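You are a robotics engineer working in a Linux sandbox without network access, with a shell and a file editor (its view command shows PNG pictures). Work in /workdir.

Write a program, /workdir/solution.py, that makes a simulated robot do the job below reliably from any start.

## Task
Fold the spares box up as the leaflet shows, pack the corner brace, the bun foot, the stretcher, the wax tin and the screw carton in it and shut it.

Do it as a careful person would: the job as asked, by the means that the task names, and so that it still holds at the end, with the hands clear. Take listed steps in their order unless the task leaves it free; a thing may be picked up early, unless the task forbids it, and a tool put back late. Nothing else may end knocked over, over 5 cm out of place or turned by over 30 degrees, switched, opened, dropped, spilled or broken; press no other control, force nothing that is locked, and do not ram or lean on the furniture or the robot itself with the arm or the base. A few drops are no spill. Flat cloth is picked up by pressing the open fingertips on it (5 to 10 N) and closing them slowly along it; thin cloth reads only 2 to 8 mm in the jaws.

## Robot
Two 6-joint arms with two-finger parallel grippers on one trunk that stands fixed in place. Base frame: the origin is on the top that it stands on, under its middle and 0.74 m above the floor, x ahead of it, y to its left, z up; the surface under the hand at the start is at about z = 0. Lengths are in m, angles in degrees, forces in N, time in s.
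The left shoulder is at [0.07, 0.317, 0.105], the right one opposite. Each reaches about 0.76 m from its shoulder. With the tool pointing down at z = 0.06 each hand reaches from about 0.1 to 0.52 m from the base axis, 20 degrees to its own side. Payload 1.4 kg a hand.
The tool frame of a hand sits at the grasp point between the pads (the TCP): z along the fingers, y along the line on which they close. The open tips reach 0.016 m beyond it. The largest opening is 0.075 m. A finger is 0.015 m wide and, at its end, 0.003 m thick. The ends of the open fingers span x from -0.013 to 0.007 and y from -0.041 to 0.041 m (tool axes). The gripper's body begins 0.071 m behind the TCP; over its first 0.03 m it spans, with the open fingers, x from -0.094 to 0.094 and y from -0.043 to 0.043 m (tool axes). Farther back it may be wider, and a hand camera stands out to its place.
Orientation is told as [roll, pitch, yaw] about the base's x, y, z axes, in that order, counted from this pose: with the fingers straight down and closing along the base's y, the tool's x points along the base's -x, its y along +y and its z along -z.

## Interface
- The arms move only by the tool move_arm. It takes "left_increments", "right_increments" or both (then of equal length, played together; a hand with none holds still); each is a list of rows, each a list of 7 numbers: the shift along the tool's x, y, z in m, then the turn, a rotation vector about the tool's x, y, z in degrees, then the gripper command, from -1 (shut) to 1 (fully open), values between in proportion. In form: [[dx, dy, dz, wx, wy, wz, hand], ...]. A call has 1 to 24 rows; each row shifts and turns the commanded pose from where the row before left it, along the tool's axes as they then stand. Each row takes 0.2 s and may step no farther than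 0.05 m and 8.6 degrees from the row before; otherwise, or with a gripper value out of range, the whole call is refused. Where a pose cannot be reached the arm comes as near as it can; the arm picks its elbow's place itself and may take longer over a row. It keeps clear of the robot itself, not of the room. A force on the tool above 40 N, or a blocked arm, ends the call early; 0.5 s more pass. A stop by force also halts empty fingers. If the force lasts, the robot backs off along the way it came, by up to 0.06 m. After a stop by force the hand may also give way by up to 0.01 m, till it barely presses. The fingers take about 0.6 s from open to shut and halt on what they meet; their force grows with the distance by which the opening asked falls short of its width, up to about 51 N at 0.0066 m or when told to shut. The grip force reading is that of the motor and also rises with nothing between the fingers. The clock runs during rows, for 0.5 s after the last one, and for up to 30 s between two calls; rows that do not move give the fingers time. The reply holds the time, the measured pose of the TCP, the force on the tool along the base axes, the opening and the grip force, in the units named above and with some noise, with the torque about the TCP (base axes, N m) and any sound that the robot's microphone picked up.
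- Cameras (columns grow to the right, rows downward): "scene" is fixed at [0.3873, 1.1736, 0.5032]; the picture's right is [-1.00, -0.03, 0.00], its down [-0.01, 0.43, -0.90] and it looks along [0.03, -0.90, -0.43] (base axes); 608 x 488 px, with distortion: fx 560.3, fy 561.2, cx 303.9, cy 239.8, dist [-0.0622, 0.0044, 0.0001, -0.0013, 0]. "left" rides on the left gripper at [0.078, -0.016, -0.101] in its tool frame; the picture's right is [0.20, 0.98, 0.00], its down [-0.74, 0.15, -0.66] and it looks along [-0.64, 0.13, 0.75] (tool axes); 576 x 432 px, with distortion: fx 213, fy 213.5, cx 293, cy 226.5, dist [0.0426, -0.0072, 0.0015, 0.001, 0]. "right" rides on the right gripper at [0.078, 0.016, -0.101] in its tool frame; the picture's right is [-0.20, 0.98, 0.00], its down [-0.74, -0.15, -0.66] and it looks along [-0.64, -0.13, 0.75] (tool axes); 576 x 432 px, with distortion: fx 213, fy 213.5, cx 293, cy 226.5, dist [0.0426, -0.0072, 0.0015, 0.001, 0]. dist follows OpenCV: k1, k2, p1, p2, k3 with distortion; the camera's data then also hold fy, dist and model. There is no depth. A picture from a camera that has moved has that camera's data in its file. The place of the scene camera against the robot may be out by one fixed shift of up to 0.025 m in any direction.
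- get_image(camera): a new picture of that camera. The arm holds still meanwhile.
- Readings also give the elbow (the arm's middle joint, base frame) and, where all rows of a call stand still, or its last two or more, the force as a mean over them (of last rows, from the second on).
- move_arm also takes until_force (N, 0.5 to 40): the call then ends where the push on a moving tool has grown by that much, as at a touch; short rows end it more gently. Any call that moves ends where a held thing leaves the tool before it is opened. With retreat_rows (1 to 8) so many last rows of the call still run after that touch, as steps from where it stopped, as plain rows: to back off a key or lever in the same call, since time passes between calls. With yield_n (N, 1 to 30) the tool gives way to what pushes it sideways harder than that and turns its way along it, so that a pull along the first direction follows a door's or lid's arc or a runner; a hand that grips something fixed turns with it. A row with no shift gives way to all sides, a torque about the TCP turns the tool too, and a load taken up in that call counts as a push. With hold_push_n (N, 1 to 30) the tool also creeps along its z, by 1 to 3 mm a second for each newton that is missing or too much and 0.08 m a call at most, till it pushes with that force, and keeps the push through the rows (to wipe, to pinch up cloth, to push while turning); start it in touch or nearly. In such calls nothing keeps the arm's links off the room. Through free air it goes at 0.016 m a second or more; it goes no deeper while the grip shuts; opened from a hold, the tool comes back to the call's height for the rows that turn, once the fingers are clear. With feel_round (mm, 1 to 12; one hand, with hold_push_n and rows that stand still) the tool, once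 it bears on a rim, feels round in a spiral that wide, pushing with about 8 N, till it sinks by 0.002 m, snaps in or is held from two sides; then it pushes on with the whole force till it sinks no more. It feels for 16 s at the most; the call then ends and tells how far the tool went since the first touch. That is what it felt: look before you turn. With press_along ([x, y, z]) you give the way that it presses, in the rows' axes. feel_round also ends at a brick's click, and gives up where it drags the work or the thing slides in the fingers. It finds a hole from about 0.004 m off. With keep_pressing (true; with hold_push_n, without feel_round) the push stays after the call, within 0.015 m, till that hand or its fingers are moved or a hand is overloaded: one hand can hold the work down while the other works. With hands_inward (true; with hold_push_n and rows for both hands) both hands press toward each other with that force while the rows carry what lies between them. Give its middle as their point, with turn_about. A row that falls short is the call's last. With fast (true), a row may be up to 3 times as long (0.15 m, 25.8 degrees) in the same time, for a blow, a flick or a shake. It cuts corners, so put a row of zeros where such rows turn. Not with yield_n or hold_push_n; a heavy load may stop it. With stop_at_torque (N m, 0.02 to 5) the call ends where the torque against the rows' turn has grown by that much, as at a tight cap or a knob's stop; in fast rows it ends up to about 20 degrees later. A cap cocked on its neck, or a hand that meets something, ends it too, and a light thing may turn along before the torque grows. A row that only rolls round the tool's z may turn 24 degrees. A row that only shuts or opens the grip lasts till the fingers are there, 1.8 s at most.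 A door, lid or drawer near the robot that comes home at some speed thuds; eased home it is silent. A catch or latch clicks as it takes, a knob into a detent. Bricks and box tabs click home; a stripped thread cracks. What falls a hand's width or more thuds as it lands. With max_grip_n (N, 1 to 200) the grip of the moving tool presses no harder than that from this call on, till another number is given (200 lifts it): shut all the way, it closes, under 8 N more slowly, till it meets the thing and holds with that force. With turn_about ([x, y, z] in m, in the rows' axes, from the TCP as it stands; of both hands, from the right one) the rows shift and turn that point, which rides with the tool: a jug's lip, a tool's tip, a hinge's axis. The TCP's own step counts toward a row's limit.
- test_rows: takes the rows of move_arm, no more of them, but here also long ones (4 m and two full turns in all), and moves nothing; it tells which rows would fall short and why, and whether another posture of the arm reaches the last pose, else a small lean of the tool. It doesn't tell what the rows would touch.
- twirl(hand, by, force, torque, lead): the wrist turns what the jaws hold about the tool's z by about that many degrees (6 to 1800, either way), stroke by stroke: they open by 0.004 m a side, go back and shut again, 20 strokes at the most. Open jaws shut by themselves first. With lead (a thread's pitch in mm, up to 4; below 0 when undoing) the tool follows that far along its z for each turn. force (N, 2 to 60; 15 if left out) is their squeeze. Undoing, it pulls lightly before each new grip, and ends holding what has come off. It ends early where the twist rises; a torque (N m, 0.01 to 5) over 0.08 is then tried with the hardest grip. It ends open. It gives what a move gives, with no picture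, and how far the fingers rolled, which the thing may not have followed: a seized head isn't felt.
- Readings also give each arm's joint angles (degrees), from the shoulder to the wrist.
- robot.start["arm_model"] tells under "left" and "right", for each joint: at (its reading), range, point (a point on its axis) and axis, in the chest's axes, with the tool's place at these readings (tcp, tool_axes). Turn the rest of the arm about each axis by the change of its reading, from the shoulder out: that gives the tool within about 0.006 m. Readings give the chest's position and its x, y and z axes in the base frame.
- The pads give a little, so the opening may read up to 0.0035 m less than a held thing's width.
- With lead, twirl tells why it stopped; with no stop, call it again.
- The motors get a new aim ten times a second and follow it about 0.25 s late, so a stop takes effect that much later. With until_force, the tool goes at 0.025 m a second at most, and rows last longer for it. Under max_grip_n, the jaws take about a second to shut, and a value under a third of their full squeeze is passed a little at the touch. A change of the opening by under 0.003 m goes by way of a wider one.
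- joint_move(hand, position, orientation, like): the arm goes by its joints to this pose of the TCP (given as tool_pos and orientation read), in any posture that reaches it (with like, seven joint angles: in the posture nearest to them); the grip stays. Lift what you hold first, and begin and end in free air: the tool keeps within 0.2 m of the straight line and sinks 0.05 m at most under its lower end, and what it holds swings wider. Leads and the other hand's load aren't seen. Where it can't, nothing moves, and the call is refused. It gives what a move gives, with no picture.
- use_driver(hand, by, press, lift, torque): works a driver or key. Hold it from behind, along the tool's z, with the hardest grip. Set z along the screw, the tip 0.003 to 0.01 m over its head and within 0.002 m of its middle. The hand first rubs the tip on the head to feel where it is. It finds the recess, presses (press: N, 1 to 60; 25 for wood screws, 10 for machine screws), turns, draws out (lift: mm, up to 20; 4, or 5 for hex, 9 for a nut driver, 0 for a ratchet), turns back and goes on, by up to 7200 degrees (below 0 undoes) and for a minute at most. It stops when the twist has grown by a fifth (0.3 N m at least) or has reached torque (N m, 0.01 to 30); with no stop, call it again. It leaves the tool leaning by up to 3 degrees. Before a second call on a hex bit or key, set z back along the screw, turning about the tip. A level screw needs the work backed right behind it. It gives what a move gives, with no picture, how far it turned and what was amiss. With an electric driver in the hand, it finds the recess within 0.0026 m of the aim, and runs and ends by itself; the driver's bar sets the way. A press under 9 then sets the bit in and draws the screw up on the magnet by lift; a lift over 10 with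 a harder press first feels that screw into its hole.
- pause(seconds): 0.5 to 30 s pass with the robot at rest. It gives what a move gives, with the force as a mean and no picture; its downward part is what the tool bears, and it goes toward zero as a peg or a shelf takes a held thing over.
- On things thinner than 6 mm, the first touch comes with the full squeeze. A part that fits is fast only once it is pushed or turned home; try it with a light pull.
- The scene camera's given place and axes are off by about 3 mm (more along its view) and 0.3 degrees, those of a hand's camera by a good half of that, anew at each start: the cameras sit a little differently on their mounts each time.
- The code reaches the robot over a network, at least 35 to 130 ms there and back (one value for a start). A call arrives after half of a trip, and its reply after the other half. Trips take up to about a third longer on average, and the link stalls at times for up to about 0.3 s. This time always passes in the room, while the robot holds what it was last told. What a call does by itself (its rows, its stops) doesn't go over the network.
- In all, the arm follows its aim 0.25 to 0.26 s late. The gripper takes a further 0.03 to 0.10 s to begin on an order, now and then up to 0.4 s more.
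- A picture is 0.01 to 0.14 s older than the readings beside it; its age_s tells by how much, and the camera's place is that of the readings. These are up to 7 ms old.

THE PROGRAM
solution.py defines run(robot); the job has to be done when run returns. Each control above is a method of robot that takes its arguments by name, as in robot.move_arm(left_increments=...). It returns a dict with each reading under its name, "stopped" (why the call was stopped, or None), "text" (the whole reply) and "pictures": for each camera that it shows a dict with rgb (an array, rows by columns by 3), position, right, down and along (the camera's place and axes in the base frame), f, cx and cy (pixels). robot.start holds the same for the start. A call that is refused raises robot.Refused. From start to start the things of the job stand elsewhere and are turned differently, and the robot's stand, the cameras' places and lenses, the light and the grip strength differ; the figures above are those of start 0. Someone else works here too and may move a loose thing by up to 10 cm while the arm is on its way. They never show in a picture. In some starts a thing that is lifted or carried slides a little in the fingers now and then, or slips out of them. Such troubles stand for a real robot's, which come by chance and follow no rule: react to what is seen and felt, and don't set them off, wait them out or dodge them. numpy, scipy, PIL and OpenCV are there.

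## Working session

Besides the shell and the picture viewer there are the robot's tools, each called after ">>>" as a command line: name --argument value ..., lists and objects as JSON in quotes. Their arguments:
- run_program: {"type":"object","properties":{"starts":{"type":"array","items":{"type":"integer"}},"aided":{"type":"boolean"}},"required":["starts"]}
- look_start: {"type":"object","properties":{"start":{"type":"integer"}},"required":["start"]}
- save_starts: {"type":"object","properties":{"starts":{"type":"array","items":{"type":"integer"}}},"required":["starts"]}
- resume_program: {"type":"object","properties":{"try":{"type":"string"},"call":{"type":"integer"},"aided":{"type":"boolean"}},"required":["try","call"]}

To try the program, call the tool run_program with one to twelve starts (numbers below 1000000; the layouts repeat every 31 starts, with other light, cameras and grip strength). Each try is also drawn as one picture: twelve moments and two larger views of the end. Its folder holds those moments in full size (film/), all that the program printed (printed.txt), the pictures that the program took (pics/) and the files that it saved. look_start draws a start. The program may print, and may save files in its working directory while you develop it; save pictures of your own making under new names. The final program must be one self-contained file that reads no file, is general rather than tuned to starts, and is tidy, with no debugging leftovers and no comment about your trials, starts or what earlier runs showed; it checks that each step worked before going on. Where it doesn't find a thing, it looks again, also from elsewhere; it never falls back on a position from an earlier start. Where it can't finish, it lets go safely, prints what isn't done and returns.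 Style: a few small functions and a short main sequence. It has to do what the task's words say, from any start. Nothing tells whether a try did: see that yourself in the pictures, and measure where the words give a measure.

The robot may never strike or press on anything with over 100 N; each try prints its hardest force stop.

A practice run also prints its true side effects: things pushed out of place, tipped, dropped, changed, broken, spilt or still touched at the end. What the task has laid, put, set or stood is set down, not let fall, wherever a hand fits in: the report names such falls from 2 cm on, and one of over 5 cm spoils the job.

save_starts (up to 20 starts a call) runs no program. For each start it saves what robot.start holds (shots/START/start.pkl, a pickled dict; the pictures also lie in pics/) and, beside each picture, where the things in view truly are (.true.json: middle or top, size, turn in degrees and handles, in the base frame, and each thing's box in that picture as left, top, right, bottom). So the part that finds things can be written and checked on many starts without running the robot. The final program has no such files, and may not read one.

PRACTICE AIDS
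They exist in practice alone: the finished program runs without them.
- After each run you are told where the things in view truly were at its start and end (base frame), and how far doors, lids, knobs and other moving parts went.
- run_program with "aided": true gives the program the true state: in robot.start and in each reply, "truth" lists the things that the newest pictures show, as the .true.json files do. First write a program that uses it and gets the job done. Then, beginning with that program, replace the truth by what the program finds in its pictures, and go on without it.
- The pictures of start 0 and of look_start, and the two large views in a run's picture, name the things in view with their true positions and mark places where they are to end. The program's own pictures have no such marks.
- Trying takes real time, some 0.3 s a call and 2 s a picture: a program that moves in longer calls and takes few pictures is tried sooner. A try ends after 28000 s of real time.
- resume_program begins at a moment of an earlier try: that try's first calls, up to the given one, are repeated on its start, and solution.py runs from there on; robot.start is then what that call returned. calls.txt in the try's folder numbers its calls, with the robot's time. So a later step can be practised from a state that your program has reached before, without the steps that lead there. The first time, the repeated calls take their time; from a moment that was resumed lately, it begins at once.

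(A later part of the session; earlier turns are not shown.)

>>> run_program --starts '[112,113,114,115,116,117,118,119,120,121,122,123]' --aided true

```text
start 112: the program ran to its end; ended at 1705 s after 708 calls; force stops 0; side effects: none; picture: runs/112_start112/film.png
truly, at the start (base frame, m): spares box middle [0.369, 0.358, 0.002], turned 125.0 degrees; corner brace middle [0.439, 0.61, 0.016], turned 141.0 degrees; spares box inside top [0.367, 0.357, 0.003], turned 125.0 degrees; bun foot middle [0.627, 0.382, 0.014], turned -153.0 degrees; stretcher middle [0.604, 0.623, 0.011], turned -160.0 degrees; wax tin middle [0.213, -0.214, 0.011], turned -5.0 degrees; screw carton middle [0.297, -0.156, 0.013], turned -67.0 degrees; spares box right back ear middle [0.207, 0.399, 0.002], turned to 0.0 degrees (shut 90.0, open 0.0); spares box right side middle [0.296, 0.462, 0.002], turned to 0.0 degrees (shut 90.0, open 0.0); spares box right lid wing middle [0.124, 0.329, 0.002], turned to 0.0 degrees (shut 90.0, open 0.0); tape measure middle [0.198, -0.071, 0.019], turned -49.0 degrees; spares box right front ear middle [0.387, 0.525, 0.002], turned to -0.0 degrees (shut 90.0, open 0.0); spares box back wall middle [0.279, 0.295, 0.002], turned to -0.0 degrees (shut 90.0, open 0.0); spares box lid middle [0.193, 0.235, 0.002], turned to 0.0 degrees (shut 90.0, open 0.0); spares box front wall middle [0.459, 0.42, 0.002], turned to -0.0 degrees (shut 90.0, open 0.0); spares box wall top middle [0.483, 0.437, 0.002], turned to -0.0 degrees (shut 90.0, open 0.0)
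truly, at the end (base frame, m): spares box middle [0.392, 0.325, 0.002], turned 153.0 degrees; spares box right lid wing middle [0.305, 0.367, 0.029], turned to 91.5 degrees (shut 90.0, open 0.0); spares box right side middle [0.301, 0.371, 0.027], turned to 89.5 degrees (shut 90.0, open 0.0); spares box right back ear middle [0.29, 0.286, 0.027], turned to 90.0 degrees (shut 90.0, open 0.0); spares box lid middle [0.39, 0.321, 0.049], turned to 92.2 degrees (shut 90.0, open 0.0); spares box back wall middle [0.354, 0.25, 0.027], turned to 90.5 degrees (shut 90.0, open 0.0); spares box wall top middle [0.429, 0.397, 0.053], turned to 77.5 degrees (shut 90.0, open 0.0); spares box inner wall middle [0.427, 0.394, 0.029], turned to 101.5 degrees (shut 90.0, open 0.0); spares box front wall middle [0.43, 0.4, 0.027], turned to 89.6 degrees (shut 90.0, open 0.0); spares box left side middle [0.483, 0.279, 0.027], turned to 89.5 degrees (shut 90.0, open 0.0); tape measure middle [0.198, -0.071, 0.019], turned -49.0 degrees; leaflet middle [0.55, 0.078, 0.133], turned -140.0 degrees
truly, parts that move: spares box right back ear turns from 90 (shut) to 0 (open) degrees: 0 at the start, -8.8 to 166.5 on the way, 90 at the end; spares box right side turns from 90 (shut) to 0 (open) degrees: 0 at the start, 0 to 138.9 on the way, 89.5 at the end; spares box right lid wing turns from 90 (shut) to 0 (open) degrees: 0 at the start, 0 to 160.3 on the way, 91.5 at the end; spares box right front ear turns from 90 (shut) to 0 (open) degrees: -0 at the start, -8.8 to 136.1 on the way, 89.6 at the end; spares box back wall turns from 90 (shut) to 0 (open) degrees: -0 at the start, -2.7 to 90.5 on the way, 90.5 at the end; spares box lid turns from 90 (shut) to 0 (open) degrees: 0 at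 the start, -1.1 to 92.2 on the way, 92.2 at the end; spares box front wall turns from 90 (shut) to 0 (open) degrees: -0 at the start, -0.5 to 91.2 on the way, 89.6 at the end; spares box wall top turns from 90 (shut) to 0 (open) degrees: -0 at the start, -1 to 90.8 on the way, 77.5 at the end
|0@0 |1@64 LS=84 |2@101 |3@110 INJ@116 lever+9 5/6 ~i
RS=-2 RS=81 |4@153 INJ@164 bend+5 25/31 ~i
LFE=74/80.1 |5@174 RFE=78/None |6@190 INJ@195 pin+8 1/10 ~i
LBE=90 |7@217 RBE=91 |8@233 IW=49 |9@265 !290 ['heard: click, click']
FW=88 |10@295 |11@313 DROP BF@324 [128.  61. 101.] ~x
[wood28 0.85] [wood28 0.69] [wood28 0.90] |12@351 |13@369 DROP WT@400 [ 15. -60.  83.] ~x
[metal21 0.54] [metal21 0.95] [metal21 0.99] |14@451 DROP SC@482 [  36. -108.   91.] ~x
[carton26 0.99] [carton26 0.99] [carton26 0.97] |15@518 |16@527 LW=64 |17@556 INJ@568 lever+15 2/12 ~i
RW=25 RW=91 |18@596 !620 ["left: row 1 (row 1: the arm can't take that pose from this posture; short by 0.0 m and 3.0 degrees)"]
~the left arm fell short (out of reach)
FLA=65 FLA=99 |19@637 |20@646 INJ@656 shut+21 13/82 ~i
BW=15 LID=-2/None BW=94/90.5 LID=86/92.2 DONE 708 1705.2 cpu173

start 113: the program ran to its end; ended at 1724 s after 678 calls; force stops 2, the hardest at 44 N; side effects: spares lid is still touched; spares flap is still touched; picture: runs/112_start113/film.png
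truly, at the start (base frame, m): spares box middle [0.287, 0.362, 0.002], turned 149.0 degrees; corner brace middle [0.55, 0.49, 0.016], turned 155.0 degrees; spares box inside top [0.286, 0.361, 0.003], turned 149.0 degrees; bun foot middle [0.669, 0.422, 0.014], turned 97.0 degrees; stretcher middle [0.454, 0.655, 0.011], turned -153.0 degrees; wax tin middle [0.372, -0.193, 0.011], turned -161.0 degrees; screw carton middle [0.356, -0.075, 0.013], turned 23.0 degrees; spares box right front ear middle [0.234, 0.522, 0.002], turned to -0.0 degrees (shut 90.0, open 0.0); spares box right side middle [0.178, 0.428, 0.002], turned to 0.0 degrees (shut 90.0, open 0.0); spares box front wall middle [0.343, 0.457, 0.002], turned to -0.0 degrees (shut 90.0, open 0.0); spares box wall top middle [0.358, 0.482, 0.002], turned to -0.0 degrees (shut 90.0, open 0.0); spares box right back ear middle [0.122, 0.334, 0.002], turned to 0.0 degrees (shut 90.0, open 0.0); tape measure middle [0.198, -0.071, 0.019], turned -49.0 degrees; spares box inner wall middle [0.372, 0.506, 0.002], turned to -0.0 degrees (shut 90.0, open 0.0); spares box back wall middle [0.231, 0.268, 0.002], turned to -0.0 degrees (shut 90.0, open 0.0); spares box right lid wing middle [0.075, 0.235, 0.002], turned to 0.0 degrees (shut 90.0, open 0.0)
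truly, at the end (base frame, m): spares box middle [0.361, 0.475, 0.002], turned 174.0 degrees; corner brace middle [0.422, 0.514, 0.019], turned 173.0 degrees; spares box inside top [0.361, 0.473, 0.003], turned 174.0 degrees; bun foot middle [0.436, 0.471, 0.017], turned 114.0 degrees; stretcher middle [0.363, 0.455, 0.014], turned 159.0 degrees; wax tin middle [0.358, 0.525, 0.014], turned -130.0 degrees; screw carton middle [0.31, 0.52, 0.016], turned 83.0 degrees; spares box right lid wing middle [0.255, 0.383, 0.08], turned to 94.8 degrees (shut 90.0, open 0.0); spares box lid middle [0.348, 0.353, 0.08], turned to 99.1 degrees (shut 90.0, open 0.0); spares box lid flap middle [0.349, 0.364, 0.136], turned to 172.0 degrees (shut 90.0, open 0.0); spares box right back ear middle [0.28, 0.407, 0.028], turned to 100.0 degrees (shut 90.0, open 0.0); spares box back wall middle [0.349, 0.365, 0.001], turned to -0.1 degrees (shut 90.0, open 0.0); spares box right side middle [0.26, 0.486, 0.027], turned to 89.0 degrees (shut 90.0, open 0.0); spares box left back ear middle [0.425, 0.385, 0.028], turned to 88.7 degrees (shut 90.0, open 0.0); spares box left lid wing middle [0.456, 0.357, 0.08], turned to 57.7 degrees (shut 90.0, open 0.0); spares box left side middle [0.463, 0.463, 0.027], turned to 89.0 degrees (shut 90.0, open 0.0)
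truly, parts that move: spares box right front ear turns from 90 (shut) to 0 (open) degrees: -0 at the start, -16.1 to 136.5 on the way, 89.6 at the end; spares box right side turns from 90 (shut) to 0 (open) degrees: 0 at the start, 0 to 142.2 on the way, 89 at the end; spares box front wall turns from 90 (shut) to 0 (open) degrees: -0 at the start, -1.1 to 94.9 on the way, 89.4 at the end; spares box wall top turns from 90 (shut) to 0 (open) degrees: -0 at the start, -2.5 to 91 on the way, 85.7 at the end; spares box right back ear turns from 90 (shut) to 0 (open) degrees: 0 at the start, -16.1 to 165.9 on the way, 100 at the end; spares box inner wall turns from 90 (shut) to 0 (open) degrees: -0 at the start, -0.1 to 121.9 on the way, 93.4 at the end; spares box back wall turns from 90 (shut) to 0 (open) degrees: -0 at the start, -2.1 to 90.5 on the way, -0.1 at the end; spares box right lid wing turns from 90 (shut) to 0 (open) degrees: 0 at the start, 0 to 163.1 on the way, 94.8 at the end
|0@0 |1@62 INJ@71 lever+15 7/12 ~i
LS=15 LS=79 |2@99 |3@108 RS=81 |4@140 INJ@152 bend+6 4/9 ~i
LFE=73/78.2 |5@161 RFE=78/None |6@177 INJ@188 bend+5 27/39 ~i
LBE=102/93.3 |7@198 RBE=91 |8@216 INJ@247 lever+17 16/24 ~i
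IW=54/49.2 IW=53 |9@271 !296 ['heard: click, click']
FW=88 |10@301 |11@321 |12@341 DROP STR@352 [-72. 225.  83.] ~x
[wood21 0.81] [wood21 0.81] [wood21 0.78] |13@384 |14@409 |15@432 |16@442 LW=64 |17@473 RW=94 |18@503 FLA=99 |19@534 |20@543 INJ@551 shut+19 14/16 ~i
BW=1 LID=-2/None BW=83 LID=69 ~the lid didn't stay shut
~the left arm fell short (stopped in row 1 (left hand): the f
<box 662 err[-13.   8.] -73.3 s0.28> <box 662 err[-16. -11.] -88.1 s0.31> ~the box can't be made out
<box 666 err[ 68. -70.] -64.6 s0.19> <box 666 err[-17. -18.] -90.6 s0.42> <box 668 err[ -40. -110.] -31.6 s0.09> ~the box has moved
<box 674 err[ 38. -85.] -44.0 s0.25> <box 674 err[  4. -40.] 1.4 s0.38> <box 676 err[ -41. -177.] 6.6 s0.23> FAILED shut the lid the left arm fell short (stopped in row 1 (left hand): the force on the tool passed its limit at 44 N (the readings are from after the stop))

start 114: the program ran to its end; ended at 1602 s after 670 calls; force stops 0; side effects: none; picture: runs/112_start114/film.png
truly, at the start (base frame, m): spares box middle [0.264, 0.258, 0.002], turned 133.0 degrees; corner brace middle [0.451, 0.529, 0.016], turned -137.0 degrees; spares box inside top [0.263, 0.256, 0.003], turned 133.0 degrees; bun foot middle [0.519, 0.364, 0.014], turned -153.0 degrees; stretcher middle [0.639, 0.396, 0.011], turned -38.0 degrees; wax tin middle [0.268, -0.306, 0.011], turned 73.0 degrees; screw carton middle [0.243, -0.132, 0.013], turned -133.0 degrees; spares box right front ear middle [0.258, 0.426, 0.002], turned to -0.0 degrees (shut 90.0, open 0.0); tape measure middle [0.128, -0.141, 0.019], turned -49.0 degrees; spares box right side middle [0.178, 0.351, 0.002], turned to 0.0 degrees (shut 90.0, open 0.0); spares box inner wall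 middle [0.386, 0.371, 0.002], turned to -0.0 degrees (shut 90.0, open 0.0); spares box left lid wing middle [0.185, 0.024, 0.002], turned to 0.0 degrees (shut 90.0, open 0.0); spares box wall top middle [0.366, 0.352, 0.002], turned to -0.0 degrees (shut 90.0, open 0.0); spares box front wall middle [0.345, 0.332, 0.002], turned to -0.0 degrees (shut 90.0, open 0.0); spares box left back ear middle [0.271, 0.09, 0.002], turned to 0.0 degrees (shut 90.0, open 0.0); leaflet middle [0.507, 0.072, 0.133], turned -133.0 degrees
truly, at the end (base frame, m): spares box right lid wing middle [0.306, 0.352, 0.029], turned to 92.3 degrees (shut 90.0, open 0.0); spares box right side middle [0.303, 0.357, 0.027], turned to 89.5 degrees (shut 90.0, open 0.0); spares box right back ear middle [0.278, 0.276, 0.027], turned to 90.7 degrees (shut 90.0, open 0.0); spares box lid middle [0.382, 0.293, 0.049], turned to 92.1 degrees (shut 90.0, open 0.0); spares box back wall middle [0.335, 0.23, 0.027], turned to 90.5 degrees (shut 90.0, open 0.0); spares box wall top middle [0.433, 0.362, 0.053], turned to 82.6 degrees (shut 90.0, open 0.0); spares box inner wall middle [0.431, 0.359, 0.028], turned to 96.5 degrees (shut 90.0, open 0.0); spares box front wall middle [0.435, 0.365, 0.027], turned to 89.5 degrees (shut 90.0, open 0.0); spares box left lid wing middle [0.462, 0.237, 0.029], turned to 87.9 degrees (shut 90.0, open 0.0); spares box left side middle [0.467, 0.236, 0.027], turned to 89.5 degrees (shut 90.0, open 0.0); tape measure middle [0.127, -0.141, 0.019], turned -49.0 degrees; leaflet middle [0.507, 0.072, 0.133], turned -133.0 degrees
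truly, parts that move: spares box right front ear turns from 90 (shut) to 0 (open) degrees: -0 at the start, -20 to 135.9 on the way, 89.6 at the end; spares box right side turns from 90 (shut) to 0 (open) degrees: 0 at the start, 0 to 143.5 on the way, 89.5 at the end; spares box inner wall turns from 90 (shut) to 0 (open) degrees: -0 at the start, -0 to 123 on the way, 96.5 at the end; spares box left lid wing turns from 90 (shut) to 0 (open) degrees: 0 at the start, -0.1 to 114.1 on the way, 87.9 at the end; spares box wall top turns from 90 (shut) to 0 (open) degrees: -0 at the start, -1.7 to 89.2 on the way, 82.6 at the end; spares box front wall turns from 90 (shut) to 0 (open) degrees: -0 at the start, -0.5 to 90.8 on the way, 89.5 at the end; spares box left back ear turns from 90 (shut) to 0 (open) degrees: 0 at the start, -11 to 162.3 on the way, 90.7 at the end; spares box back wall turns from 90 (shut) to 0 (open) degrees: -0 at the start, -3 to 90.5 on the way, 90.5 at the end
|0@0 |1@66 INJ@97 fold_up+25 1/36 ~i
LS=68 LS=82 |2@114 ~the corner brace has moved
~it slipped from the fingers
|3@174 RS=81 |4@208 LFE=79 |5@224 RFE=83/77.0 |6@235 LBE=90 |7@251 INJ@256 pin+8 5/10 ~i
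RBE=91 |8@280 INJ@295 lever+8 1/3 ~i
IW=23/18.9 IW=47 |9@323 !348 ['heard: click, click']
FW=88 |10@353 [wood31 0.98] [wood31 0.98] [wood31 1.01] |11@375 |12@395 |13@413 !428 ['heard: thud']
DROP WT@429 [ 123. -101.  140.] ~x
[yellow21 1.00] |14@461 DROP SC@473 [ 105. -254.   93.] ~x
[carton26 0.89] [carton26 0.89] [carton26 0.99] |15@530 |16@540 LW=63 |17@565 RW=92 |18@595 FLA=98 |19@633 |20@642 INJ@661 press_home+5 1/23 BW=90 LID=88/92.1 DONE 670 1601.8 cpu158

start 115: the program ran to its end; ended at 1447 s after 588 calls; force stops 0; side effects: none; picture: runs/112_start115/film.png
truly, at the start (base frame, m): spares box middle [0.351, 0.346, 0.002], turned 121.0 degrees; corner brace middle [0.398, 0.599, 0.016], turned 156.0 degrees; spares box inside top [0.35, 0.345, 0.003], turned 121.0 degrees; bun foot middle [0.609, 0.471, 0.014], turned -88.0 degrees; stretcher middle [0.645, 0.667, 0.011], turned -4.0 degrees; wax tin middle [0.333, -0.102, 0.011], turned -61.0 degrees; screw carton middle [0.106, -0.125, 0.013], turned 75.0 degrees; spares box right side middle [0.285, 0.454, 0.002], turned to 0.0 degrees (shut 90.0, open 0.0); spares box right front ear middle [0.379, 0.511, 0.002], turned to -0.0 degrees (shut 90.0, open 0.0); spares box right back ear middle [0.192, 0.397, 0.002], turned to 0.0 degrees (shut 90.0, open 0.0); spares box right lid wing middle [0.105, 0.332, 0.002], turned to 0.0 degrees (shut 90.0, open 0.0); spares box front wall middle [0.445, 0.403, 0.002], turned to -0.0 degrees (shut 90.0, open 0.0); spares box back wall middle [0.257, 0.288, 0.002], turned to -0.0 degrees (shut 90.0, open 0.0); spares box wall top middle [0.469, 0.418, 0.002], turned to -0.0 degrees (shut 90.0, open 0.0); spares box inner wall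 middle [0.494, 0.433, 0.002], turned to -0.0 degrees (shut 90.0, open 0.0); spares box lid middle [0.168, 0.234, 0.002], turned to 0.0 degrees (shut 90.0, open 0.0)
truly, at the end (base frame, m): spares box right lid wing middle [0.307, 0.36, 0.029], turned to 91.8 degrees (shut 90.0, open 0.0); spares box right side middle [0.304, 0.365, 0.027], turned to 89.5 degrees (shut 90.0, open 0.0); spares box right back ear middle [0.281, 0.282, 0.027], turned to 90.3 degrees (shut 90.0, open 0.0); spares box lid middle [0.384, 0.302, 0.049], turned to 92.2 degrees (shut 90.0, open 0.0); spares box back wall middle [0.338, 0.237, 0.027], turned to 90.5 degrees (shut 90.0, open 0.0); spares box wall top middle [0.434, 0.372, 0.053], turned to 84.5 degrees (shut 90.0, open 0.0); spares box inner wall middle [0.432, 0.369, 0.028], turned to 94.6 degrees (shut 90.0, open 0.0); spares box front wall middle [0.436, 0.374, 0.027], turned to 89.5 degrees (shut 90.0, open 0.0); spares box left lid wing middle [0.465, 0.247, 0.029], turned to 87.9 degrees (shut 90.0, open 0.0); spares box left side middle [0.47, 0.247, 0.027], turned to 89.5 degrees (shut 90.0, open 0.0); tape measure middle [0.198, -0.071, 0.019], turned -49.0 degrees; leaflet middle [0.548, 0.13, 0.133], turned -125.0 degrees
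truly, parts that move: spares box right side turns from 90 (shut) to 0 (open) degrees: 0 at the start, 0 to 143 on the way, 89.5 at the end; spares box right front ear turns from 90 (shut) to 0 (open) degrees: -0 at the start, -18.5 to 136.5 on the way, 89.6 at the end; spares box right back ear turns from 90 (shut) to 0 (open) degrees: 0 at the start, -18.4 to 168.8 on the way, 90.3 at the end; spares box right lid wing turns from 90 (shut) to 0 (open) degrees: 0 at the start, 0 to 160.6 on the way, 91.8 at the end; spares box front wall turns from 90 (shut) to 0 (open) degrees: -0 at the start, -0.8 to 90.8 on the way, 89.5 at the end; spares box back wall turns from 90 (shut) to 0 (open) degrees: -0 at the start, -5 to 90.5 on the way, 90.5 at the end; spares box wall top turns from 90 (shut) to 0 (open) degrees: -0 at the start, -2 to 90.1 on the way, 84.5 at the end; spares box inner wall turns from 90 (shut) to 0 (open) degrees: -0 at the start, -0.1 to 122.9 on the way, 94.6 at the end
|0@0 |1@64 LS=82 |2@101 |3@110 RS=83 |4@140 LFE=81/77.6 |5@156 RFE=78 |6@167 INJ@177 bend+5 6/39 ~i
LBE=21 LBE=92 |7@201 RBE=91 |8@212 IW=48 |9@240 !265 ['heard: click, click']
INJ@265 seat_tabs+12 2/11 FW=89 |10@270 ~it slipped from the fingers
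[wood31 1.00] [wood31 1.00] [wood31 0.99] |11@309 |12@327 DROP STR@338 [-104.  403.   58.] ~x
[wood21 0.78] |13@372 |14@412 |15@450 |16@459 LW=60 |17@484 RW=92 |18@514 INJ@533 lever+17 15/24 ~i
FLA=66 FLA=99 |19@550 |20@560 INJ@579 press_home+5 4/23 BW=88/90.5 LID=90 DONE 588 1447.1 cpu141

start 116: the program ran to its end; ended at 1781 s after 762 calls; force stops 0; side effects: none; picture: runs/112_start116/film.png
truly, at the start (base frame, m): spares box middle [0.352, 0.296, 0.002], turned 102.0 degrees; corner brace middle [0.404, 0.62, 0.016], turned -112.0 degrees; spares box inside top [0.351, 0.296, 0.003], turned 102.0 degrees; bun foot middle [0.684, 0.34, 0.014], turned -65.0 degrees; stretcher middle [0.69, 0.533, 0.011], turned 146.0 degrees; wax tin middle [0.138, -0.152, 0.011], turned -59.0 degrees; screw carton middle [0.316, -0.126, 0.013], turned -87.0 degrees; spares box right back ear middle [0.219, 0.398, 0.002], turned to 0.0 degrees (shut 90.0, open 0.0); tape measure middle [0.198, -0.071, 0.019], turned -49.0 degrees; spares box right side middle [0.326, 0.421, 0.002], turned to 0.0 degrees (shut 90.0, open 0.0); spares box right lid wing middle [0.116, 0.366, 0.002], turned to 0.0 degrees (shut 90.0, open 0.0); spares box right front ear middle [0.434, 0.443, 0.002], turned to -0.0 degrees (shut 90.0, open 0.0); spares box back wall middle [0.245, 0.274, 0.002], turned to -0.0 degrees (shut 90.0, open 0.0); spares box lid middle [0.143, 0.252, 0.002], turned to 0.0 degrees (shut 90.0, open 0.0); leaflet middle [0.553, 0.065, 0.133], turned -131.0 degrees; spares box front wall middle [0.46, 0.319, 0.002], turned to -0.0 degrees (shut 90.0, open 0.0)
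truly, at the end (base frame, m): spares box right lid wing middle [0.307, 0.369, 0.029], turned to 93.8 degrees (shut 90.0, open 0.0); spares box right side middle [0.303, 0.374, 0.027], turned to 89.5 degrees (shut 90.0, open 0.0); spares box right back ear middle [0.278, 0.293, 0.027], turned to 90.5 degrees (shut 90.0, open 0.0); spares box lid middle [0.382, 0.309, 0.049], turned to 92.2 degrees (shut 90.0, open 0.0); spares box back wall middle [0.334, 0.246, 0.027], turned to 90.5 degrees (shut 90.0, open 0.0); spares box wall top middle [0.433, 0.377, 0.053], turned to 82.3 degrees (shut 90.0, open 0.0); spares box lid flap middle [0.426, 0.368, 0.025], turned to 99.9 degrees (shut 90.0, open 0.0); spares box inner wall middle [0.431, 0.374, 0.028], turned to 96.9 degrees (shut 90.0, open 0.0); spares box front wall middle [0.435, 0.38, 0.027], turned to 89.5 degrees (shut 90.0, open 0.0); spares box left lid wing middle [0.461, 0.252, 0.029], turned to 87.9 degrees (shut 90.0, open 0.0); spares box left side middle [0.466, 0.251, 0.027], turned to 89.5 degrees (shut 90.0, open 0.0); tape measure middle [0.198, -0.071, 0.019], turned -49.0 degrees; leaflet middle [0.553, 0.065, 0.133], turned -131.0 degrees
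truly, parts that move: spares box right back ear turns from 90 (shut) to 0 (open) degrees: 0 at the start, -25.5 to 167.7 on the way, 90.5 at the end; spares box right side turns from 90 (shut) to 0 (open) degrees: 0 at the start, 0 to 145.5 on the way, 89.5 at the end; spares box right lid wing turns from 90 (shut) to 0 (open) degrees: 0 at the start, 0 to 164 on the way, 93.8 at the end; spares box right front ear turns from 90 (shut) to 0 (open) degrees: -0 at the start, -25.5 to 136.4 on the way, 89.6 at the end; spares box back wall turns from 90 (shut) to 0 (open) degrees: -0 at the start, -3.4 to 90.5 on the way, 90.5 at the end; spares box lid turns from 90 (shut) to 0 (open) degrees: 0 at the start, -1.2 to 92.2 on the way, 92.2 at the end; spares box front wall turns from 90 (shut) to 0 (open) degrees: -0 at the start, -0.5 to 93.9 on the way, 89.5 at the end; spares box wall top turns from 90 (shut) to 0 (open) degrees: -0 at the start, -2.2 to 90.2 on the way, 82.3 at the end
|0@0 |1@62 INJ@79 lever+13 13/17 ~i
LS=40 LS=84 |2@107 |3@116 RS=84 |4@151 LFE=79 |5@167 RFE=79/None |6@178 LBE=91 |7@194 RBE=93 |8@205 IW=50 |9@237 INJ@246 lock_front+15 38/41 ~i
FW=45 IW=44/49.4 !280 ['heard: click, click']
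FW=88 |10@285 |11@303 !313 ['heard: thud']
DROP BF@314 [148. 119. 116.] ~x
[wood28 0.98] |12@340 DROP STR@369 [-25. -23. 107.] ~x
[wood21 0.73] ~the stretcher has moved
[wood21 0.73] |13@437 |14@461 DROP SC@474 [ 138. -243.   79.] ~x
[carton26 0.99] |15@587 |16@596 INJ@613 lever+8 2/3 ~i
LW=40/37.5 LW=66 |17@636 RW=94 |18@666 INJ@694 fold_up+25 18/38 ~i
FLA=82 FLA=100 |19@711 |20@720 INJ@729 shut+19 2/16 ~i
BW=3 LID=-4/None BW=91 LID=88/92.2 DONE 762 1780.9 cpu187

start 117: the program ran to its end; ended at 1578 s after 647 calls; force stops 0; side effects: none; picture: runs/112_start117/film.png
truly, at the start (base frame, m): spares box middle [0.325, 0.311, 0.002], turned 119.0 degrees; corner brace middle [0.514, 0.538, 0.016], turned 73.0 degrees; spares box inside top [0.324, 0.311, 0.003], turned 119.0 degrees; bun foot middle [0.619, 0.445, 0.014], turned 87.0 degrees; stretcher middle [0.74, 0.476, 0.011], turned -43.0 degrees; wax tin middle [0.236, -0.263, 0.011], turned -138.0 degrees; screw carton middle [0.301, -0.127, 0.013], turned -149.0 degrees; spares box right side middle [0.264, 0.423, 0.002], turned to 0.0 degrees (shut 90.0, open 0.0); spares box right front ear middle [0.36, 0.476, 0.002], turned to -0.0 degrees (shut 90.0, open 0.0); tape measure middle [0.198, -0.071, 0.019], turned -49.0 degrees; spares box right back ear middle [0.168, 0.37, 0.002], turned to 0.0 degrees (shut 90.0, open 0.0); spares box right lid wing middle [0.078, 0.308, 0.002], turned to 0.0 degrees (shut 90.0, open 0.0); spares box front wall middle [0.421, 0.365, 0.002], turned to -0.0 degrees (shut 90.0, open 0.0); spares box wall top middle [0.446, 0.379, 0.002], turned to -0.0 degrees (shut 90.0, open 0.0); spares box inner wall middle [0.471, 0.392, 0.002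], turned to -0.0 degrees (shut 90.0, open 0.0); spares box back wall middle [0.229, 0.258, 0.002], turned to -0.0 degrees (shut 90.0, open 0.0)
truly, at the end (base frame, m): spares box middle [0.39, 0.304, 0.002], turned 143.0 degrees; spares box right lid wing middle [0.313, 0.359, 0.029], turned to 98.8 degrees (shut 90.0, open 0.0); spares box right side middle [0.309, 0.365, 0.027], turned to 89.5 degrees (shut 90.0, open 0.0); spares box right back ear middle [0.283, 0.284, 0.027], turned to 90.5 degrees (shut 90.0, open 0.0); spares box lid middle [0.387, 0.3, 0.049], turned to 92.1 degrees (shut 90.0, open 0.0); spares box back wall middle [0.339, 0.237, 0.027], turned to 90.5 degrees (shut 90.0, open 0.0); spares box wall top middle [0.439, 0.368, 0.053], turned to 82.1 degrees (shut 90.0, open 0.0); spares box inner wall middle [0.436, 0.365, 0.028], turned to 97.0 degrees (shut 90.0, open 0.0); spares box front wall middle [0.441, 0.371, 0.027], turned to 89.5 degrees (shut 90.0, open 0.0); spares box left lid wing middle [0.466, 0.243, 0.029], turned to 87.9 degrees (shut 90.0, open 0.0); spares box left side middle [0.471, 0.242, 0.027], turned to 89.5 degrees (shut 90.0, open 0.0); tape measure middle [0.198, -0.071, 0.019], turned -49.0 degrees; leaflet middle [0.578, 0.119, 0.133], turned -127.0 degrees
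truly, parts that move: spares box right side turns from 90 (shut) to 0 (open) degrees: 0 at the start, 0 to 141.5 on the way, 89.5 at the end; spares box right front ear turns from 90 (shut) to 0 (open) degrees: -0 at the start, -14.4 to 136.8 on the way, 89.6 at the end; spares box right back ear turns from 90 (shut) to 0 (open) degrees: 0 at the start, -14.4 to 166 on the way, 90.5 at the end; spares box right lid wing turns from 90 (shut) to 0 (open) degrees: 0 at the start, 0 to 167.2 on the way, 98.8 at the end; spares box front wall turns from 90 (shut) to 0 (open) degrees: -0 at the start, -0.7 to 90.9 on the way, 89.5 at the end; spares box wall top turns from 90 (shut) to 0 (open) degrees: -0 at the start, -2.2 to 90.1 on the way, 82.1 at the end; spares box inner wall turns from 90 (shut) to 0 (open) degrees: -0 at the start, -0.1 to 126.8 on the way, 97 at the end; spares box back wall turns from 90 (shut) to 0 (open) degrees: -0 at the start, -3.2 to 90.5 on the way, 90.5 at the end
|0@0 |1@64 LS=74 ~the left side stands at only 74 degrees
LS=82 |2@111 |3@120 RS=82 |4@150 LFE=93/77.8 |5@166 RFE=79 |6@177 INJ@187 bend+5 1/39 ~i
LBE=3 LBE=89 |7@211 RBE=92 |8@227 IW=50 |9@259 !283 ['heard: click, click']
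INJ@287 lock_front+23 4/15 ~i
FW=89 |10@296 |11@315 |12@333 |13@367 |14@407 DROP SC@438 [  46. -155.  100.] ~x
[carton26 1.00] [carton26 1.00] [carton26 1.01] |15@474 |16@483 LW=64 |17@508 INJ@534 fold_up+26 8/12 ~i
RW=95 RW=98 |18@551 FLA=72 ~the flap stands at only 72 degrees
FLA=97 |19@596 |20@606 INJ@614 shut+18 4/9 ~i
BW=2 LID=-3/None BW=86/90.5 LID=93 DONE 647 1578.3 cpu160

start 118: the program ran to its end; ended at 969 s after 385 calls; force stops 2, the hardest at 40 N; side effects: spares lid is still touched; picture: runs/112_start118/film.png
truly, at the start (base frame, m): spares box middle [0.315, 0.393, 0.002], turned 175.0 degrees; corner brace middle [0.381, 0.616, 0.016], turned 173.0 degrees; spares box inside top [0.314, 0.391, 0.003], turned 175.0 degrees; bun foot middle [0.552, 0.462, 0.014], turned 127.0 degrees; stretcher middle [0.649, 0.529, 0.011], turned -13.0 degrees; wax tin middle [0.375, -0.265, 0.011], turned 153.0 degrees; screw carton middle [0.276, -0.019, 0.013], turned 86.0 degrees; spares box right front ear middle [0.198, 0.514, 0.002], turned to -0.0 degrees (shut 90.0, open 0.0); spares box right side middle [0.188, 0.404, 0.002], turned to 0.0 degrees (shut 90.0, open 0.0); spares box wall top middle [0.327, 0.531, 0.002], turned to -0.0 degrees (shut 90.0, open 0.0); spares box front wall middle [0.324, 0.502, 0.002], turned to -0.0 degrees (shut 90.0, open 0.0); spares box inner wall middle [0.329, 0.559, 0.002], turned to -0.0 degrees (shut 90.0, open 0.0); tape measure middle [0.198, -0.071, 0.019], turned -49.0 degrees; spares box right back ear middle [0.178, 0.295, 0.002], turned to 0.0 degrees (shut 90.0, open 0.0); spares box back wall middle [0.305, 0.284, 0.002], turned to -0.0 degrees (shut 90.0, open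 0.0); spares box left front ear middle [0.451, 0.491, 0.002], turned to -0.0 degrees (shut 90.0, open 0.0)
truly, at the end (base frame, m): spares box middle [0.35, 0.269, 0.002], turned 132.0 degrees; corner brace middle [0.381, 0.616, 0.016], turned 173.0 degrees; spares box inside top [0.349, 0.268, 0.004], turned 132.0 degrees; bun foot middle [0.552, 0.462, 0.014], turned 127.0 degrees; stretcher middle [0.649, 0.529, 0.011], turned -13.0 degrees; wax tin middle [0.375, -0.265, 0.011], turned 153.0 degrees; screw carton middle [0.288, -0.115, 0.013], turned 15.0 degrees; spares box lid middle [0.191, 0.126, 0.003], turned to -2.9 degrees (shut 90.0, open 0.0); spares box lid flap middle [0.116, 0.06, 0.002], turned to 0.9 degrees (shut 90.0, open 0.0); spares box left lid wing middle [0.266, 0.037, 0.003], turned to 0.6 degrees (shut 90.0, open 0.0); spares box right front ear middle [0.361, 0.421, 0.029], turned to -0.5 degrees (shut 90.0, open 0.0); spares box inner wall middle [0.464, 0.37, 0.027], turned to 61.3 degrees (shut 90.0, open 0.0); spares box front wall middle [0.432, 0.342, 0.004], turned to -0.2 degrees (shut 90.0, open 0.0); spares box wall top middle [0.454, 0.361, 0.004], turned to 3.9 degrees (shut 90.0, open 0.0); spares box back wall middle [0.269, 0.196, 0.003], turned to 3.0 degrees (shut 90.0, open 0.0); spares box right lid wing middle [0.11, 0.211, 0.003], turned to 0.5 degrees (shut 90.0, open 0.0)
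truly, parts that move: spares box right front ear turns from 90 (shut) to 0 (open) degrees: -0 at the start, -6.5 to 0.2 on the way, -0.5 at the end; spares box right side turns from 90 (shut) to 0 (open) degrees: 0 at the start, 0 to 137.8 on the way, 79.4 at the end; spares box wall top turns from 90 (shut) to 0 (open) degrees: -0 at the start, -1.8 to 9.8 on the way, 3.9 at the end; spares box front wall turns from 90 (shut) to 0 (open) degrees: -0 at the start, -0.5 to 2.1 on the way, -0.2 at the end; spares box inner wall turns from 90 (shut) to 0 (open) degrees: -0 at the start, -0 to 90.9 on the way, 61.3 at the end; spares box right back ear turns from 90 (shut) to 0 (open) degrees: 0 at the start, -6.5 to 167.4 on the way, 90.3 at the end; spares box back wall turns from 90 (shut) to 0 (open) degrees: -0 at the start, -5.2 to 23.6 on the way, 3 at the end; spares box left front ear turns from 90 (shut) to 0 (open) degrees: -0 at the start, -19.9 to 136.9 on the way, 76.5 at the end
|0@0 |1@61 ~the left arm fell short (stopped in row 8 (left hand): the f
LS=60 LS=84 |2@111 |3@139 INJ@167 fold_up+25 9/36 ~i
RS=69 RS=80 |4@184 LFE=79 |5@208 INJ@211 bend+2 1/5 ~i
RFE=102/-0.7 |6@220 LBE=90 |7@235 RBE=91 |8@246 IW=50 |9@281 INJ@289 lock_front+15 10/41 ~i
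FW=0 IW=48 ~the inner wall didn't roll in
FW=0 IW=59/None ~the inner wall didn't roll in
FW=0 IW=59/None ~the inner wall didn't roll in
FW=0 IW=62/None ~the inner wall didn't roll in
FW=1 IW=59 FAILED lock the front wall the left arm fell short (stopped in row 3 (right hand): the force on the tool passed its limit at 40 N (the readings are from after the stop))

start 119: the program ran to its end; ended at 922 s after 361 calls; force stops 1, the hardest at 40 N; side effects: spares lid is still touched; picture: runs/112_start119/film.png
truly, at the start (base frame, m): spares box middle [0.364, 0.357, 0.002], turned 103.0 degrees; corner brace middle [0.454, 0.599, 0.016], turned 90.0 degrees; spares box inside top [0.362, 0.356, 0.003], turned 103.0 degrees; bun foot middle [0.61, 0.49, 0.014], turned -96.0 degrees; stretcher middle [0.715, 0.59, 0.011], turned 17.0 degrees; wax tin middle [0.261, -0.162, 0.011], turned 124.0 degrees; screw carton middle [0.39, -0.174, 0.013], turned 179.0 degrees; spares box right back ear middle [0.229, 0.455, 0.002], turned to 0.0 degrees (shut 90.0, open 0.0); spares box right side middle [0.335, 0.48, 0.002], turned to 0.0 degrees (shut 90.0, open 0.0); spares box right lid wing middle [0.126, 0.421, 0.002], turned to 0.0 degrees (shut 90.0, open 0.0); tape measure middle [0.198, -0.071, 0.019], turned -49.0 degrees; spares box right front ear middle [0.442, 0.505, 0.002], turned to -0.0 degrees (shut 90.0, open 0.0); spares box back wall middle [0.257, 0.332, 0.002], turned to -0.0 degrees (shut 90.0, open 0.0); spares box lid middle [0.155, 0.308, 0.002], turned to 0.0 degrees (shut 90.0, open 0.0); spares box lid flap middle [0.058, 0.285, 0.002], turned to 0.0 degrees (shut 90.0, open 0.0); spares box front wall middle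 [0.471, 0.382, 0.002], turned to -0.0 degrees (shut 90.0, open 0.0)
truly, at the end (base frame, m): spares box middle [0.368, 0.256, 0.006], turned 132.0 degrees; corner brace middle [0.454, 0.599, 0.016], turned 90.0 degrees; spares box inside top [0.367, 0.254, 0.008], turned 132.0 degrees; bun foot middle [0.61, 0.49, 0.014], turned -96.0 degrees; stretcher middle [0.715, 0.59, 0.011], turned 17.0 degrees; screw carton middle [0.39, -0.174, 0.013], turned 179.0 degrees; spares box lid middle [0.209, 0.113, 0.001], turned to 0.0 degrees (shut 90.0, open 0.0); spares box right side middle [0.296, 0.334, 0.031], turned to 78.2 degrees (shut 90.0, open 0.0); spares box lid flap middle [0.134, 0.046, 0.002], turned to 0.6 degrees (shut 90.0, open 0.0); spares box left lid wing middle [0.284, 0.024, 0.002], turned to 0.4 degrees (shut 90.0, open 0.0); spares box right front ear middle [0.378, 0.407, 0.038], turned to 1.4 degrees (shut 90.0, open 0.0); spares box front wall middle [0.45, 0.329, 0.013], turned to 0.6 degrees (shut 90.0, open 0.0); spares box right back ear middle [0.255, 0.26, 0.032], turned to 90.9 degrees (shut 90.0, open 0.0); tape measure middle [0.198, -0.071, 0.019], turned -49.0 degrees; spares box wall top middle [0.471, 0.348, 0.015], turned to 0.9 degrees (shut 90.0, open 0.0); spares box inner wall middle [0.481, 0.357, 0.038], turned to 62.1 degrees (shut 90.0, open 0.0)
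truly, parts that move: spares box right back ear turns from 90 (shut) to 0 (open) degrees: 0 at the start, -3.4 to 166.3 on the way, 90.9 at the end; spares box right side turns from 90 (shut) to 0 (open) degrees: 0 at the start, 0 to 136.3 on the way, 78.2 at the end; spares box right lid wing turns from 90 (shut) to 0 (open) degrees: 0 at the start, 0 to 0.4 on the way, 0.3 at the end; spares box right front ear turns from 90 (shut) to 0 (open) degrees: -0 at the start, -3.5 to 1.5 on the way, 1.4 at the end; spares box back wall turns from 90 (shut) to 0 (open) degrees: -0 at the start, -4 to 23.7 on the way, 23.5 at the end; spares box lid turns from 90 (shut) to 0 (open) degrees: 0 at the start, -1.7 to 3 on the way, 0 at the end; spares box lid flap turns from 90 (shut) to 0 (open) degrees: 0 at the start, 0 to 0.6 on the way, 0.6 at the end; spares box front wall turns from 90 (shut) to 0 (open) degrees: -0 at the start, -0.7 to 2.2 on the way, 0.6 at the end
|0@0 <screw carton 60 err[ 23. -19.] -62 s0.38 t0> |1@64 LS=84 |2@96 |3@105 RS=74 ~the right side stands at only 74 degrees
RS=79 |4@150 LFE=80 |5@166 INJ@171 bend+5 1/34 ~i
RFE=102/1.0 |6@180 LBE=92 |7@195 RBE=92 |8@211 INJ@232 lever+17 23/24 ~i
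IW=49 IW=51 |9@256 ~the inner wall didn't roll in
FW=1 IW=57/60.5 ~the inner wall didn't roll in
FW=2 IW=57/61.4 INJ@304 lock_front+17 4/7 ~i
FW=3/-0.4 IW=56/61.5 ~the inner wall didn't roll in
FW=1 IW=57/61.7 ~the inner wall didn't roll in
FW=2 IW=59/61.8 FAILED lock the front wall the inner wall didn't roll in

start 120: the program ran to its end; ended at 1499 s after 614 calls; force stops 3, the hardest at 40 N; side effects: none; picture: runs/112_start120/film.png
truly, at the start (base frame, m): spares box middle [0.318, 0.328, 0.002], turned 117.0 degrees; corner brace middle [0.466, 0.549, 0.016], turned 138.0 degrees; spares box inside top [0.316, 0.327, 0.003], turned 117.0 degrees; bun foot middle [0.537, 0.641, 0.014], turned 157.0 degrees; stretcher middle [0.639, 0.526, 0.011], turned 165.0 degrees; wax tin middle [0.319, -0.112, 0.011], turned -126.0 degrees; screw carton middle [0.151, -0.177, 0.013], turned 166.0 degrees; spares box right side middle [0.261, 0.441, 0.002], turned to 0.0 degrees (shut 90.0, open 0.0); spares box right back ear middle [0.163, 0.392, 0.002], turned to 0.0 degrees (shut 90.0, open 0.0); spares box right front ear middle [0.359, 0.491, 0.002], turned to -0.0 degrees (shut 90.0, open 0.0); tape measure middle [0.198, -0.071, 0.019], turned -49.0 degrees; spares box right lid wing middle [0.071, 0.335, 0.002], turned to 0.0 degrees (shut 90.0, open 0.0); spares box back wall middle [0.22, 0.279, 0.002], turned to -0.0 degrees (shut 90.0, open 0.0); spares box front wall middle [0.416, 0.377, 0.002], turned to -0.0 degrees (shut 90.0, open 0.0); spares box lid middle [0.126, 0.232, 0.002], turned to 0.0 degrees (shut 90.0, open 0.0); spares box wall top middle [0.442, 0.39, 0.002], turned to -0.0 degrees (shut 90.0, open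 0.0)
truly, at the end (base frame, m): spares box middle [0.379, 0.306, 0.002], turned 145.0 degrees; spares box right lid wing middle [0.299, 0.36, 0.029], turned to 91.4 degrees (shut 90.0, open 0.0); spares box right side middle [0.296, 0.365, 0.027], turned to 89.5 degrees (shut 90.0, open 0.0); spares box lid middle [0.376, 0.302, 0.049], turned to 92.2 degrees (shut 90.0, open 0.0); spares box right back ear middle [0.273, 0.283, 0.027], turned to 90.5 degrees (shut 90.0, open 0.0); spares box back wall middle [0.33, 0.238, 0.027], turned to 90.5 degrees (shut 90.0, open 0.0); spares box wall top middle [0.425, 0.372, 0.053], turned to 84.1 degrees (shut 90.0, open 0.0); spares box inner wall middle [0.423, 0.369, 0.028], turned to 95.0 degrees (shut 90.0, open 0.0); spares box front wall middle [0.427, 0.375, 0.027], turned to 89.5 degrees (shut 90.0, open 0.0); spares box left lid wing middle [0.457, 0.248, 0.029], turned to 87.9 degrees (shut 90.0, open 0.0); spares box left side middle [0.462, 0.247, 0.027], turned to 89.5 degrees (shut 90.0, open 0.0); tape measure middle [0.198, -0.071, 0.019], turned -49.0 degrees; leaflet middle [0.556, 0.126, 0.133], turned -127.0 degrees
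truly, parts that move: spares box right side turns from 90 (shut) to 0 (open) degrees: 0 at the start, 0 to 140.5 on the way, 89.5 at the end; spares box right back ear turns from 90 (shut) to 0 (open) degrees: 0 at the start, -12.3 to 166.2 on the way, 90.5 at the end; spares box right front ear turns from 90 (shut) to 0 (open) degrees: -0 at the start, -12.3 to 136.8 on the way, 89.6 at the end; spares box right lid wing turns from 90 (shut) to 0 (open) degrees: 0 at the start, 0 to 160.1 on the way, 91.4 at the end; spares box back wall turns from 90 (shut) to 0 (open) degrees: -0 at the start, -1.2 to 90.5 on the way, 90.5 at the end; spares box front wall turns from 90 (shut) to 0 (open) degrees: -0 at the start, -0.2 to 95.2 on the way, 89.5 at the end; spares box lid turns from 90 (shut) to 0 (open) degrees: 0 at the start, -0.6 to 92.2 on the way, 92.2 at the end; spares box wall top turns from 90 (shut) to 0 (open) degrees: -0 at the start, -2.3 to 90.1 on the way, 84.1 at the end
|0@0 <screw carton 62 err[ 15. -14.] -37 s0.49 t0> |1@66 INJ@87 lever+17 20/24 ~i
LS=73/70.9 ~the left arm fell short (stopped in row 3 (left hand): the f
LS=71 LS=81 |2@116 |3@125 INJ@143 lever+9 2/6 ~i
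RS=30 RS=77 ~the right side stands at only 77 degrees
RS=83 |4@187 LFE=78 |5@203 RFE=77/None |6@214 LBE=90 |7@230 RBE=90 |8@246 IW=47 |9@283 INJ@292 lock_front+15 37/41 ~i
FW=43 IW=42/48.7 !327 ['heard: click, click']
FW=88 |10@332 |11@350 |12@369 |13@389 |14@412 DROP SC@442 [  40. -115.   90.] ~x
[carton26 0.95] [carton26 0.95] [carton26 1.01] |15@478 |16@488 LW=63 |17@513 RW=92 |18@544 !564 ["left: row 1 (row 1: the arm can't take that pose from this posture; short by 0.0 m and 4.0 degrees)"]
~the left arm fell short (out of reach)
FLA=64 FLA=98 |19@581 |20@590 BW=90 LID=88/92.2 DONE 614 1498.8 cpu152

start 121: the program ran to its end; ended at 1542 s after 620 calls; force stops 0; side effects: none; picture: runs/112_start121/film.png
truly, at the start (base frame, m): spares box middle [0.358, 0.342, 0.002], turned 130.0 degrees; corner brace middle [0.389, 0.591, 0.016], turned 163.0 degrees; spares box inside top [0.357, 0.341, 0.003], turned 130.0 degrees; bun foot middle [0.627, 0.464, 0.014], turned 166.0 degrees; stretcher middle [0.544, 0.643, 0.011], turned -67.0 degrees; wax tin middle [0.16, -0.198, 0.011], turned -1.0 degrees; screw carton middle [0.411, -0.112, 0.013], turned -115.0 degrees; spares box right side middle [0.277, 0.439, 0.002], turned to 0.0 degrees (shut 90.0, open 0.0); spares box right back ear middle [0.193, 0.369, 0.002], turned to 0.0 degrees (shut 90.0, open 0.0); spares box right front ear middle [0.362, 0.51, 0.002], turned to -0.0 degrees (shut 90.0, open 0.0); tape measure middle [0.198, -0.071, 0.019], turned -49.0 degrees; spares box right lid wing middle [0.117, 0.292, 0.002], turned to 0.0 degrees (shut 90.0, open 0.0); spares box back wall middle [0.274, 0.272, 0.002], turned to -0.0 degrees (shut 90.0, open 0.0); spares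 box front wall middle [0.443, 0.412, 0.002], turned to -0.0 degrees (shut 90.0, open 0.0); spares box wall top middle [0.465, 0.431, 0.002], turned to -0.0 degrees (shut 90.0, open 0.0); spares box lid middle [0.194, 0.205, 0.002], turned to 0.0 degrees (shut 90.0, open 0.0)
truly, at the end (base frame, m): spares box right lid wing middle [0.289, 0.352, 0.029], turned to 91.3 degrees (shut 90.0, open 0.0); spares box right side middle [0.285, 0.357, 0.027], turned to 89.5 degrees (shut 90.0, open 0.0); spares box lid middle [0.371, 0.302, 0.049], turned to 92.2 degrees (shut 90.0, open 0.0); spares box right back ear middle [0.27, 0.272, 0.027], turned to 90.2 degrees (shut 90.0, open 0.0); spares box wall top middle [0.414, 0.376, 0.053], turned to 82.1 degrees (shut 90.0, open 0.0); spares box back wall middle [0.332, 0.233, 0.027], turned to 90.4 degrees (shut 90.0, open 0.0); spares box lid flap middle [0.408, 0.366, 0.025], turned to 99.1 degrees (shut 90.0, open 0.0); spares box inner wall middle [0.412, 0.373, 0.028], turned to 97.0 degrees (shut 90.0, open 0.0); spares box front wall middle [0.416, 0.379, 0.027], turned to 89.5 degrees (shut 90.0, open 0.0); spares box left side middle [0.462, 0.255, 0.027], turned to 89.5 degrees (shut 90.0, open 0.0); tape measure middle [0.198, -0.071, 0.019], turned -49.0 degrees; leaflet middle [0.635, 0.135, 0.133], turned -138.0 degrees
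truly, parts that move: spares box right side turns from 90 (shut) to 0 (open) degrees: 0 at the start, 0 to 143.1 on the way, 89.5 at the end; spares box right back ear turns from 90 (shut) to 0 (open) degrees: 0 at the start, -18.5 to 166 on the way, 90.2 at the end; spares box right front ear turns from 90 (shut) to 0 (open) degrees: -0 at the start, -18.5 to 136.7 on the way, 89.6 at the end; spares box right lid wing turns from 90 (shut) to 0 (open) degrees: 0 at the start, 0 to 160 on the way, 91.3 at the end; spares box back wall turns from 90 (shut) to 0 (open) degrees: -0 at the start, -3.1 to 90.5 on the way, 90.4 at the end; spares box front wall turns from 90 (shut) to 0 (open) degrees: -0 at the start, -0.9 to 91.4 on the way, 89.5 at the end; spares box wall top turns from 90 (shut) to 0 (open) degrees: -0 at the start, -2.1 to 92.4 on the way, 82.1 at the end; spares box lid turns from 90 (shut) to 0 (open) degrees: 0 at the start, -0.9 to 92.2 on the way, 92.2 at the end
|0@0 |1@61 INJ@89 fold_up+26 3/11 ~i
LS=83 LS=84 |2@106 |3@115 RS=80 |4@146 LFE=79 |5@162 RFE=78/None |6@173 LBE=91 |7@189 RBE=91 |8@205 INJ@219 lever+15 1/12 ~i
IW=26/None IW=51 |9@252 INJ@260 lock_front+15 1/41 ~i
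FW=1 IW=48 !291 ['heard: click, click']
FW=87 |10@299 |11@317 |12@336 |13@370 |14@408 |15@445 |16@455 LW=65 |17@480 RW=92 |18@510 INJ@532 lever+19 8/12 ~i
FLA=70 FLA=98 |19@549 |20@558 INJ@571 shut+21 54/82 ~i
BW=37 LID=-2 BW=90 LID=90 DONE 620 1542.0 cpu171

start 122: the program ran to its end; ended at 975 s after 405 calls; force stops 0; side effects: spares foot was dropped, not set down; bun foot was let fall 9 cm into its place; picture: runs/112_start122/film.png
truly, at the start (base frame, m): spares box middle [0.279, 0.344, 0.002], turned 153.0 degrees; corner brace middle [0.551, 0.531, 0.016], turned -178.0 degrees; spares box inside top [0.279, 0.343, 0.003], turned 153.0 degrees; bun foot middle [0.629, 0.448, 0.014], turned -169.0 degrees; stretcher middle [0.439, 0.617, 0.011], turned -32.0 degrees; wax tin middle [0.328, -0.114, 0.011], turned -176.0 degrees; screw carton middle [0.255, -0.192, 0.013], turned -82.0 degrees; spares box right front ear middle [0.217, 0.5, 0.002], turned to -0.0 degrees (shut 90.0, open 0.0); spares box right side middle [0.166, 0.402, 0.002], turned to 0.0 degrees (shut 90.0, open 0.0); spares box front wall middle [0.33, 0.442, 0.002], turned to -0.0 degrees (shut 90.0, open 0.0); spares box wall top middle [0.343, 0.468, 0.002], turned to -0.0 degrees (shut 90.0, open 0.0); spares box inner wall middle [0.356, 0.493, 0.002], turned to -0.0 degrees (shut 90.0, open 0.0); tape measure middle [0.198, -0.071, 0.019], turned -49.0 degrees; spares box right back ear middle [0.117, 0.305, 0.002], turned to 0.0 degrees (shut 90.0, open 0.0); spares box back wall middle [0.229, 0.247, 0.002], turned to -0.0 degrees (shut 90.0, open 0.0); spares box left front ear middle [0.443, 0.384, 0.002], turned to -0.0 degrees (shut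 90.0, open 0.0)
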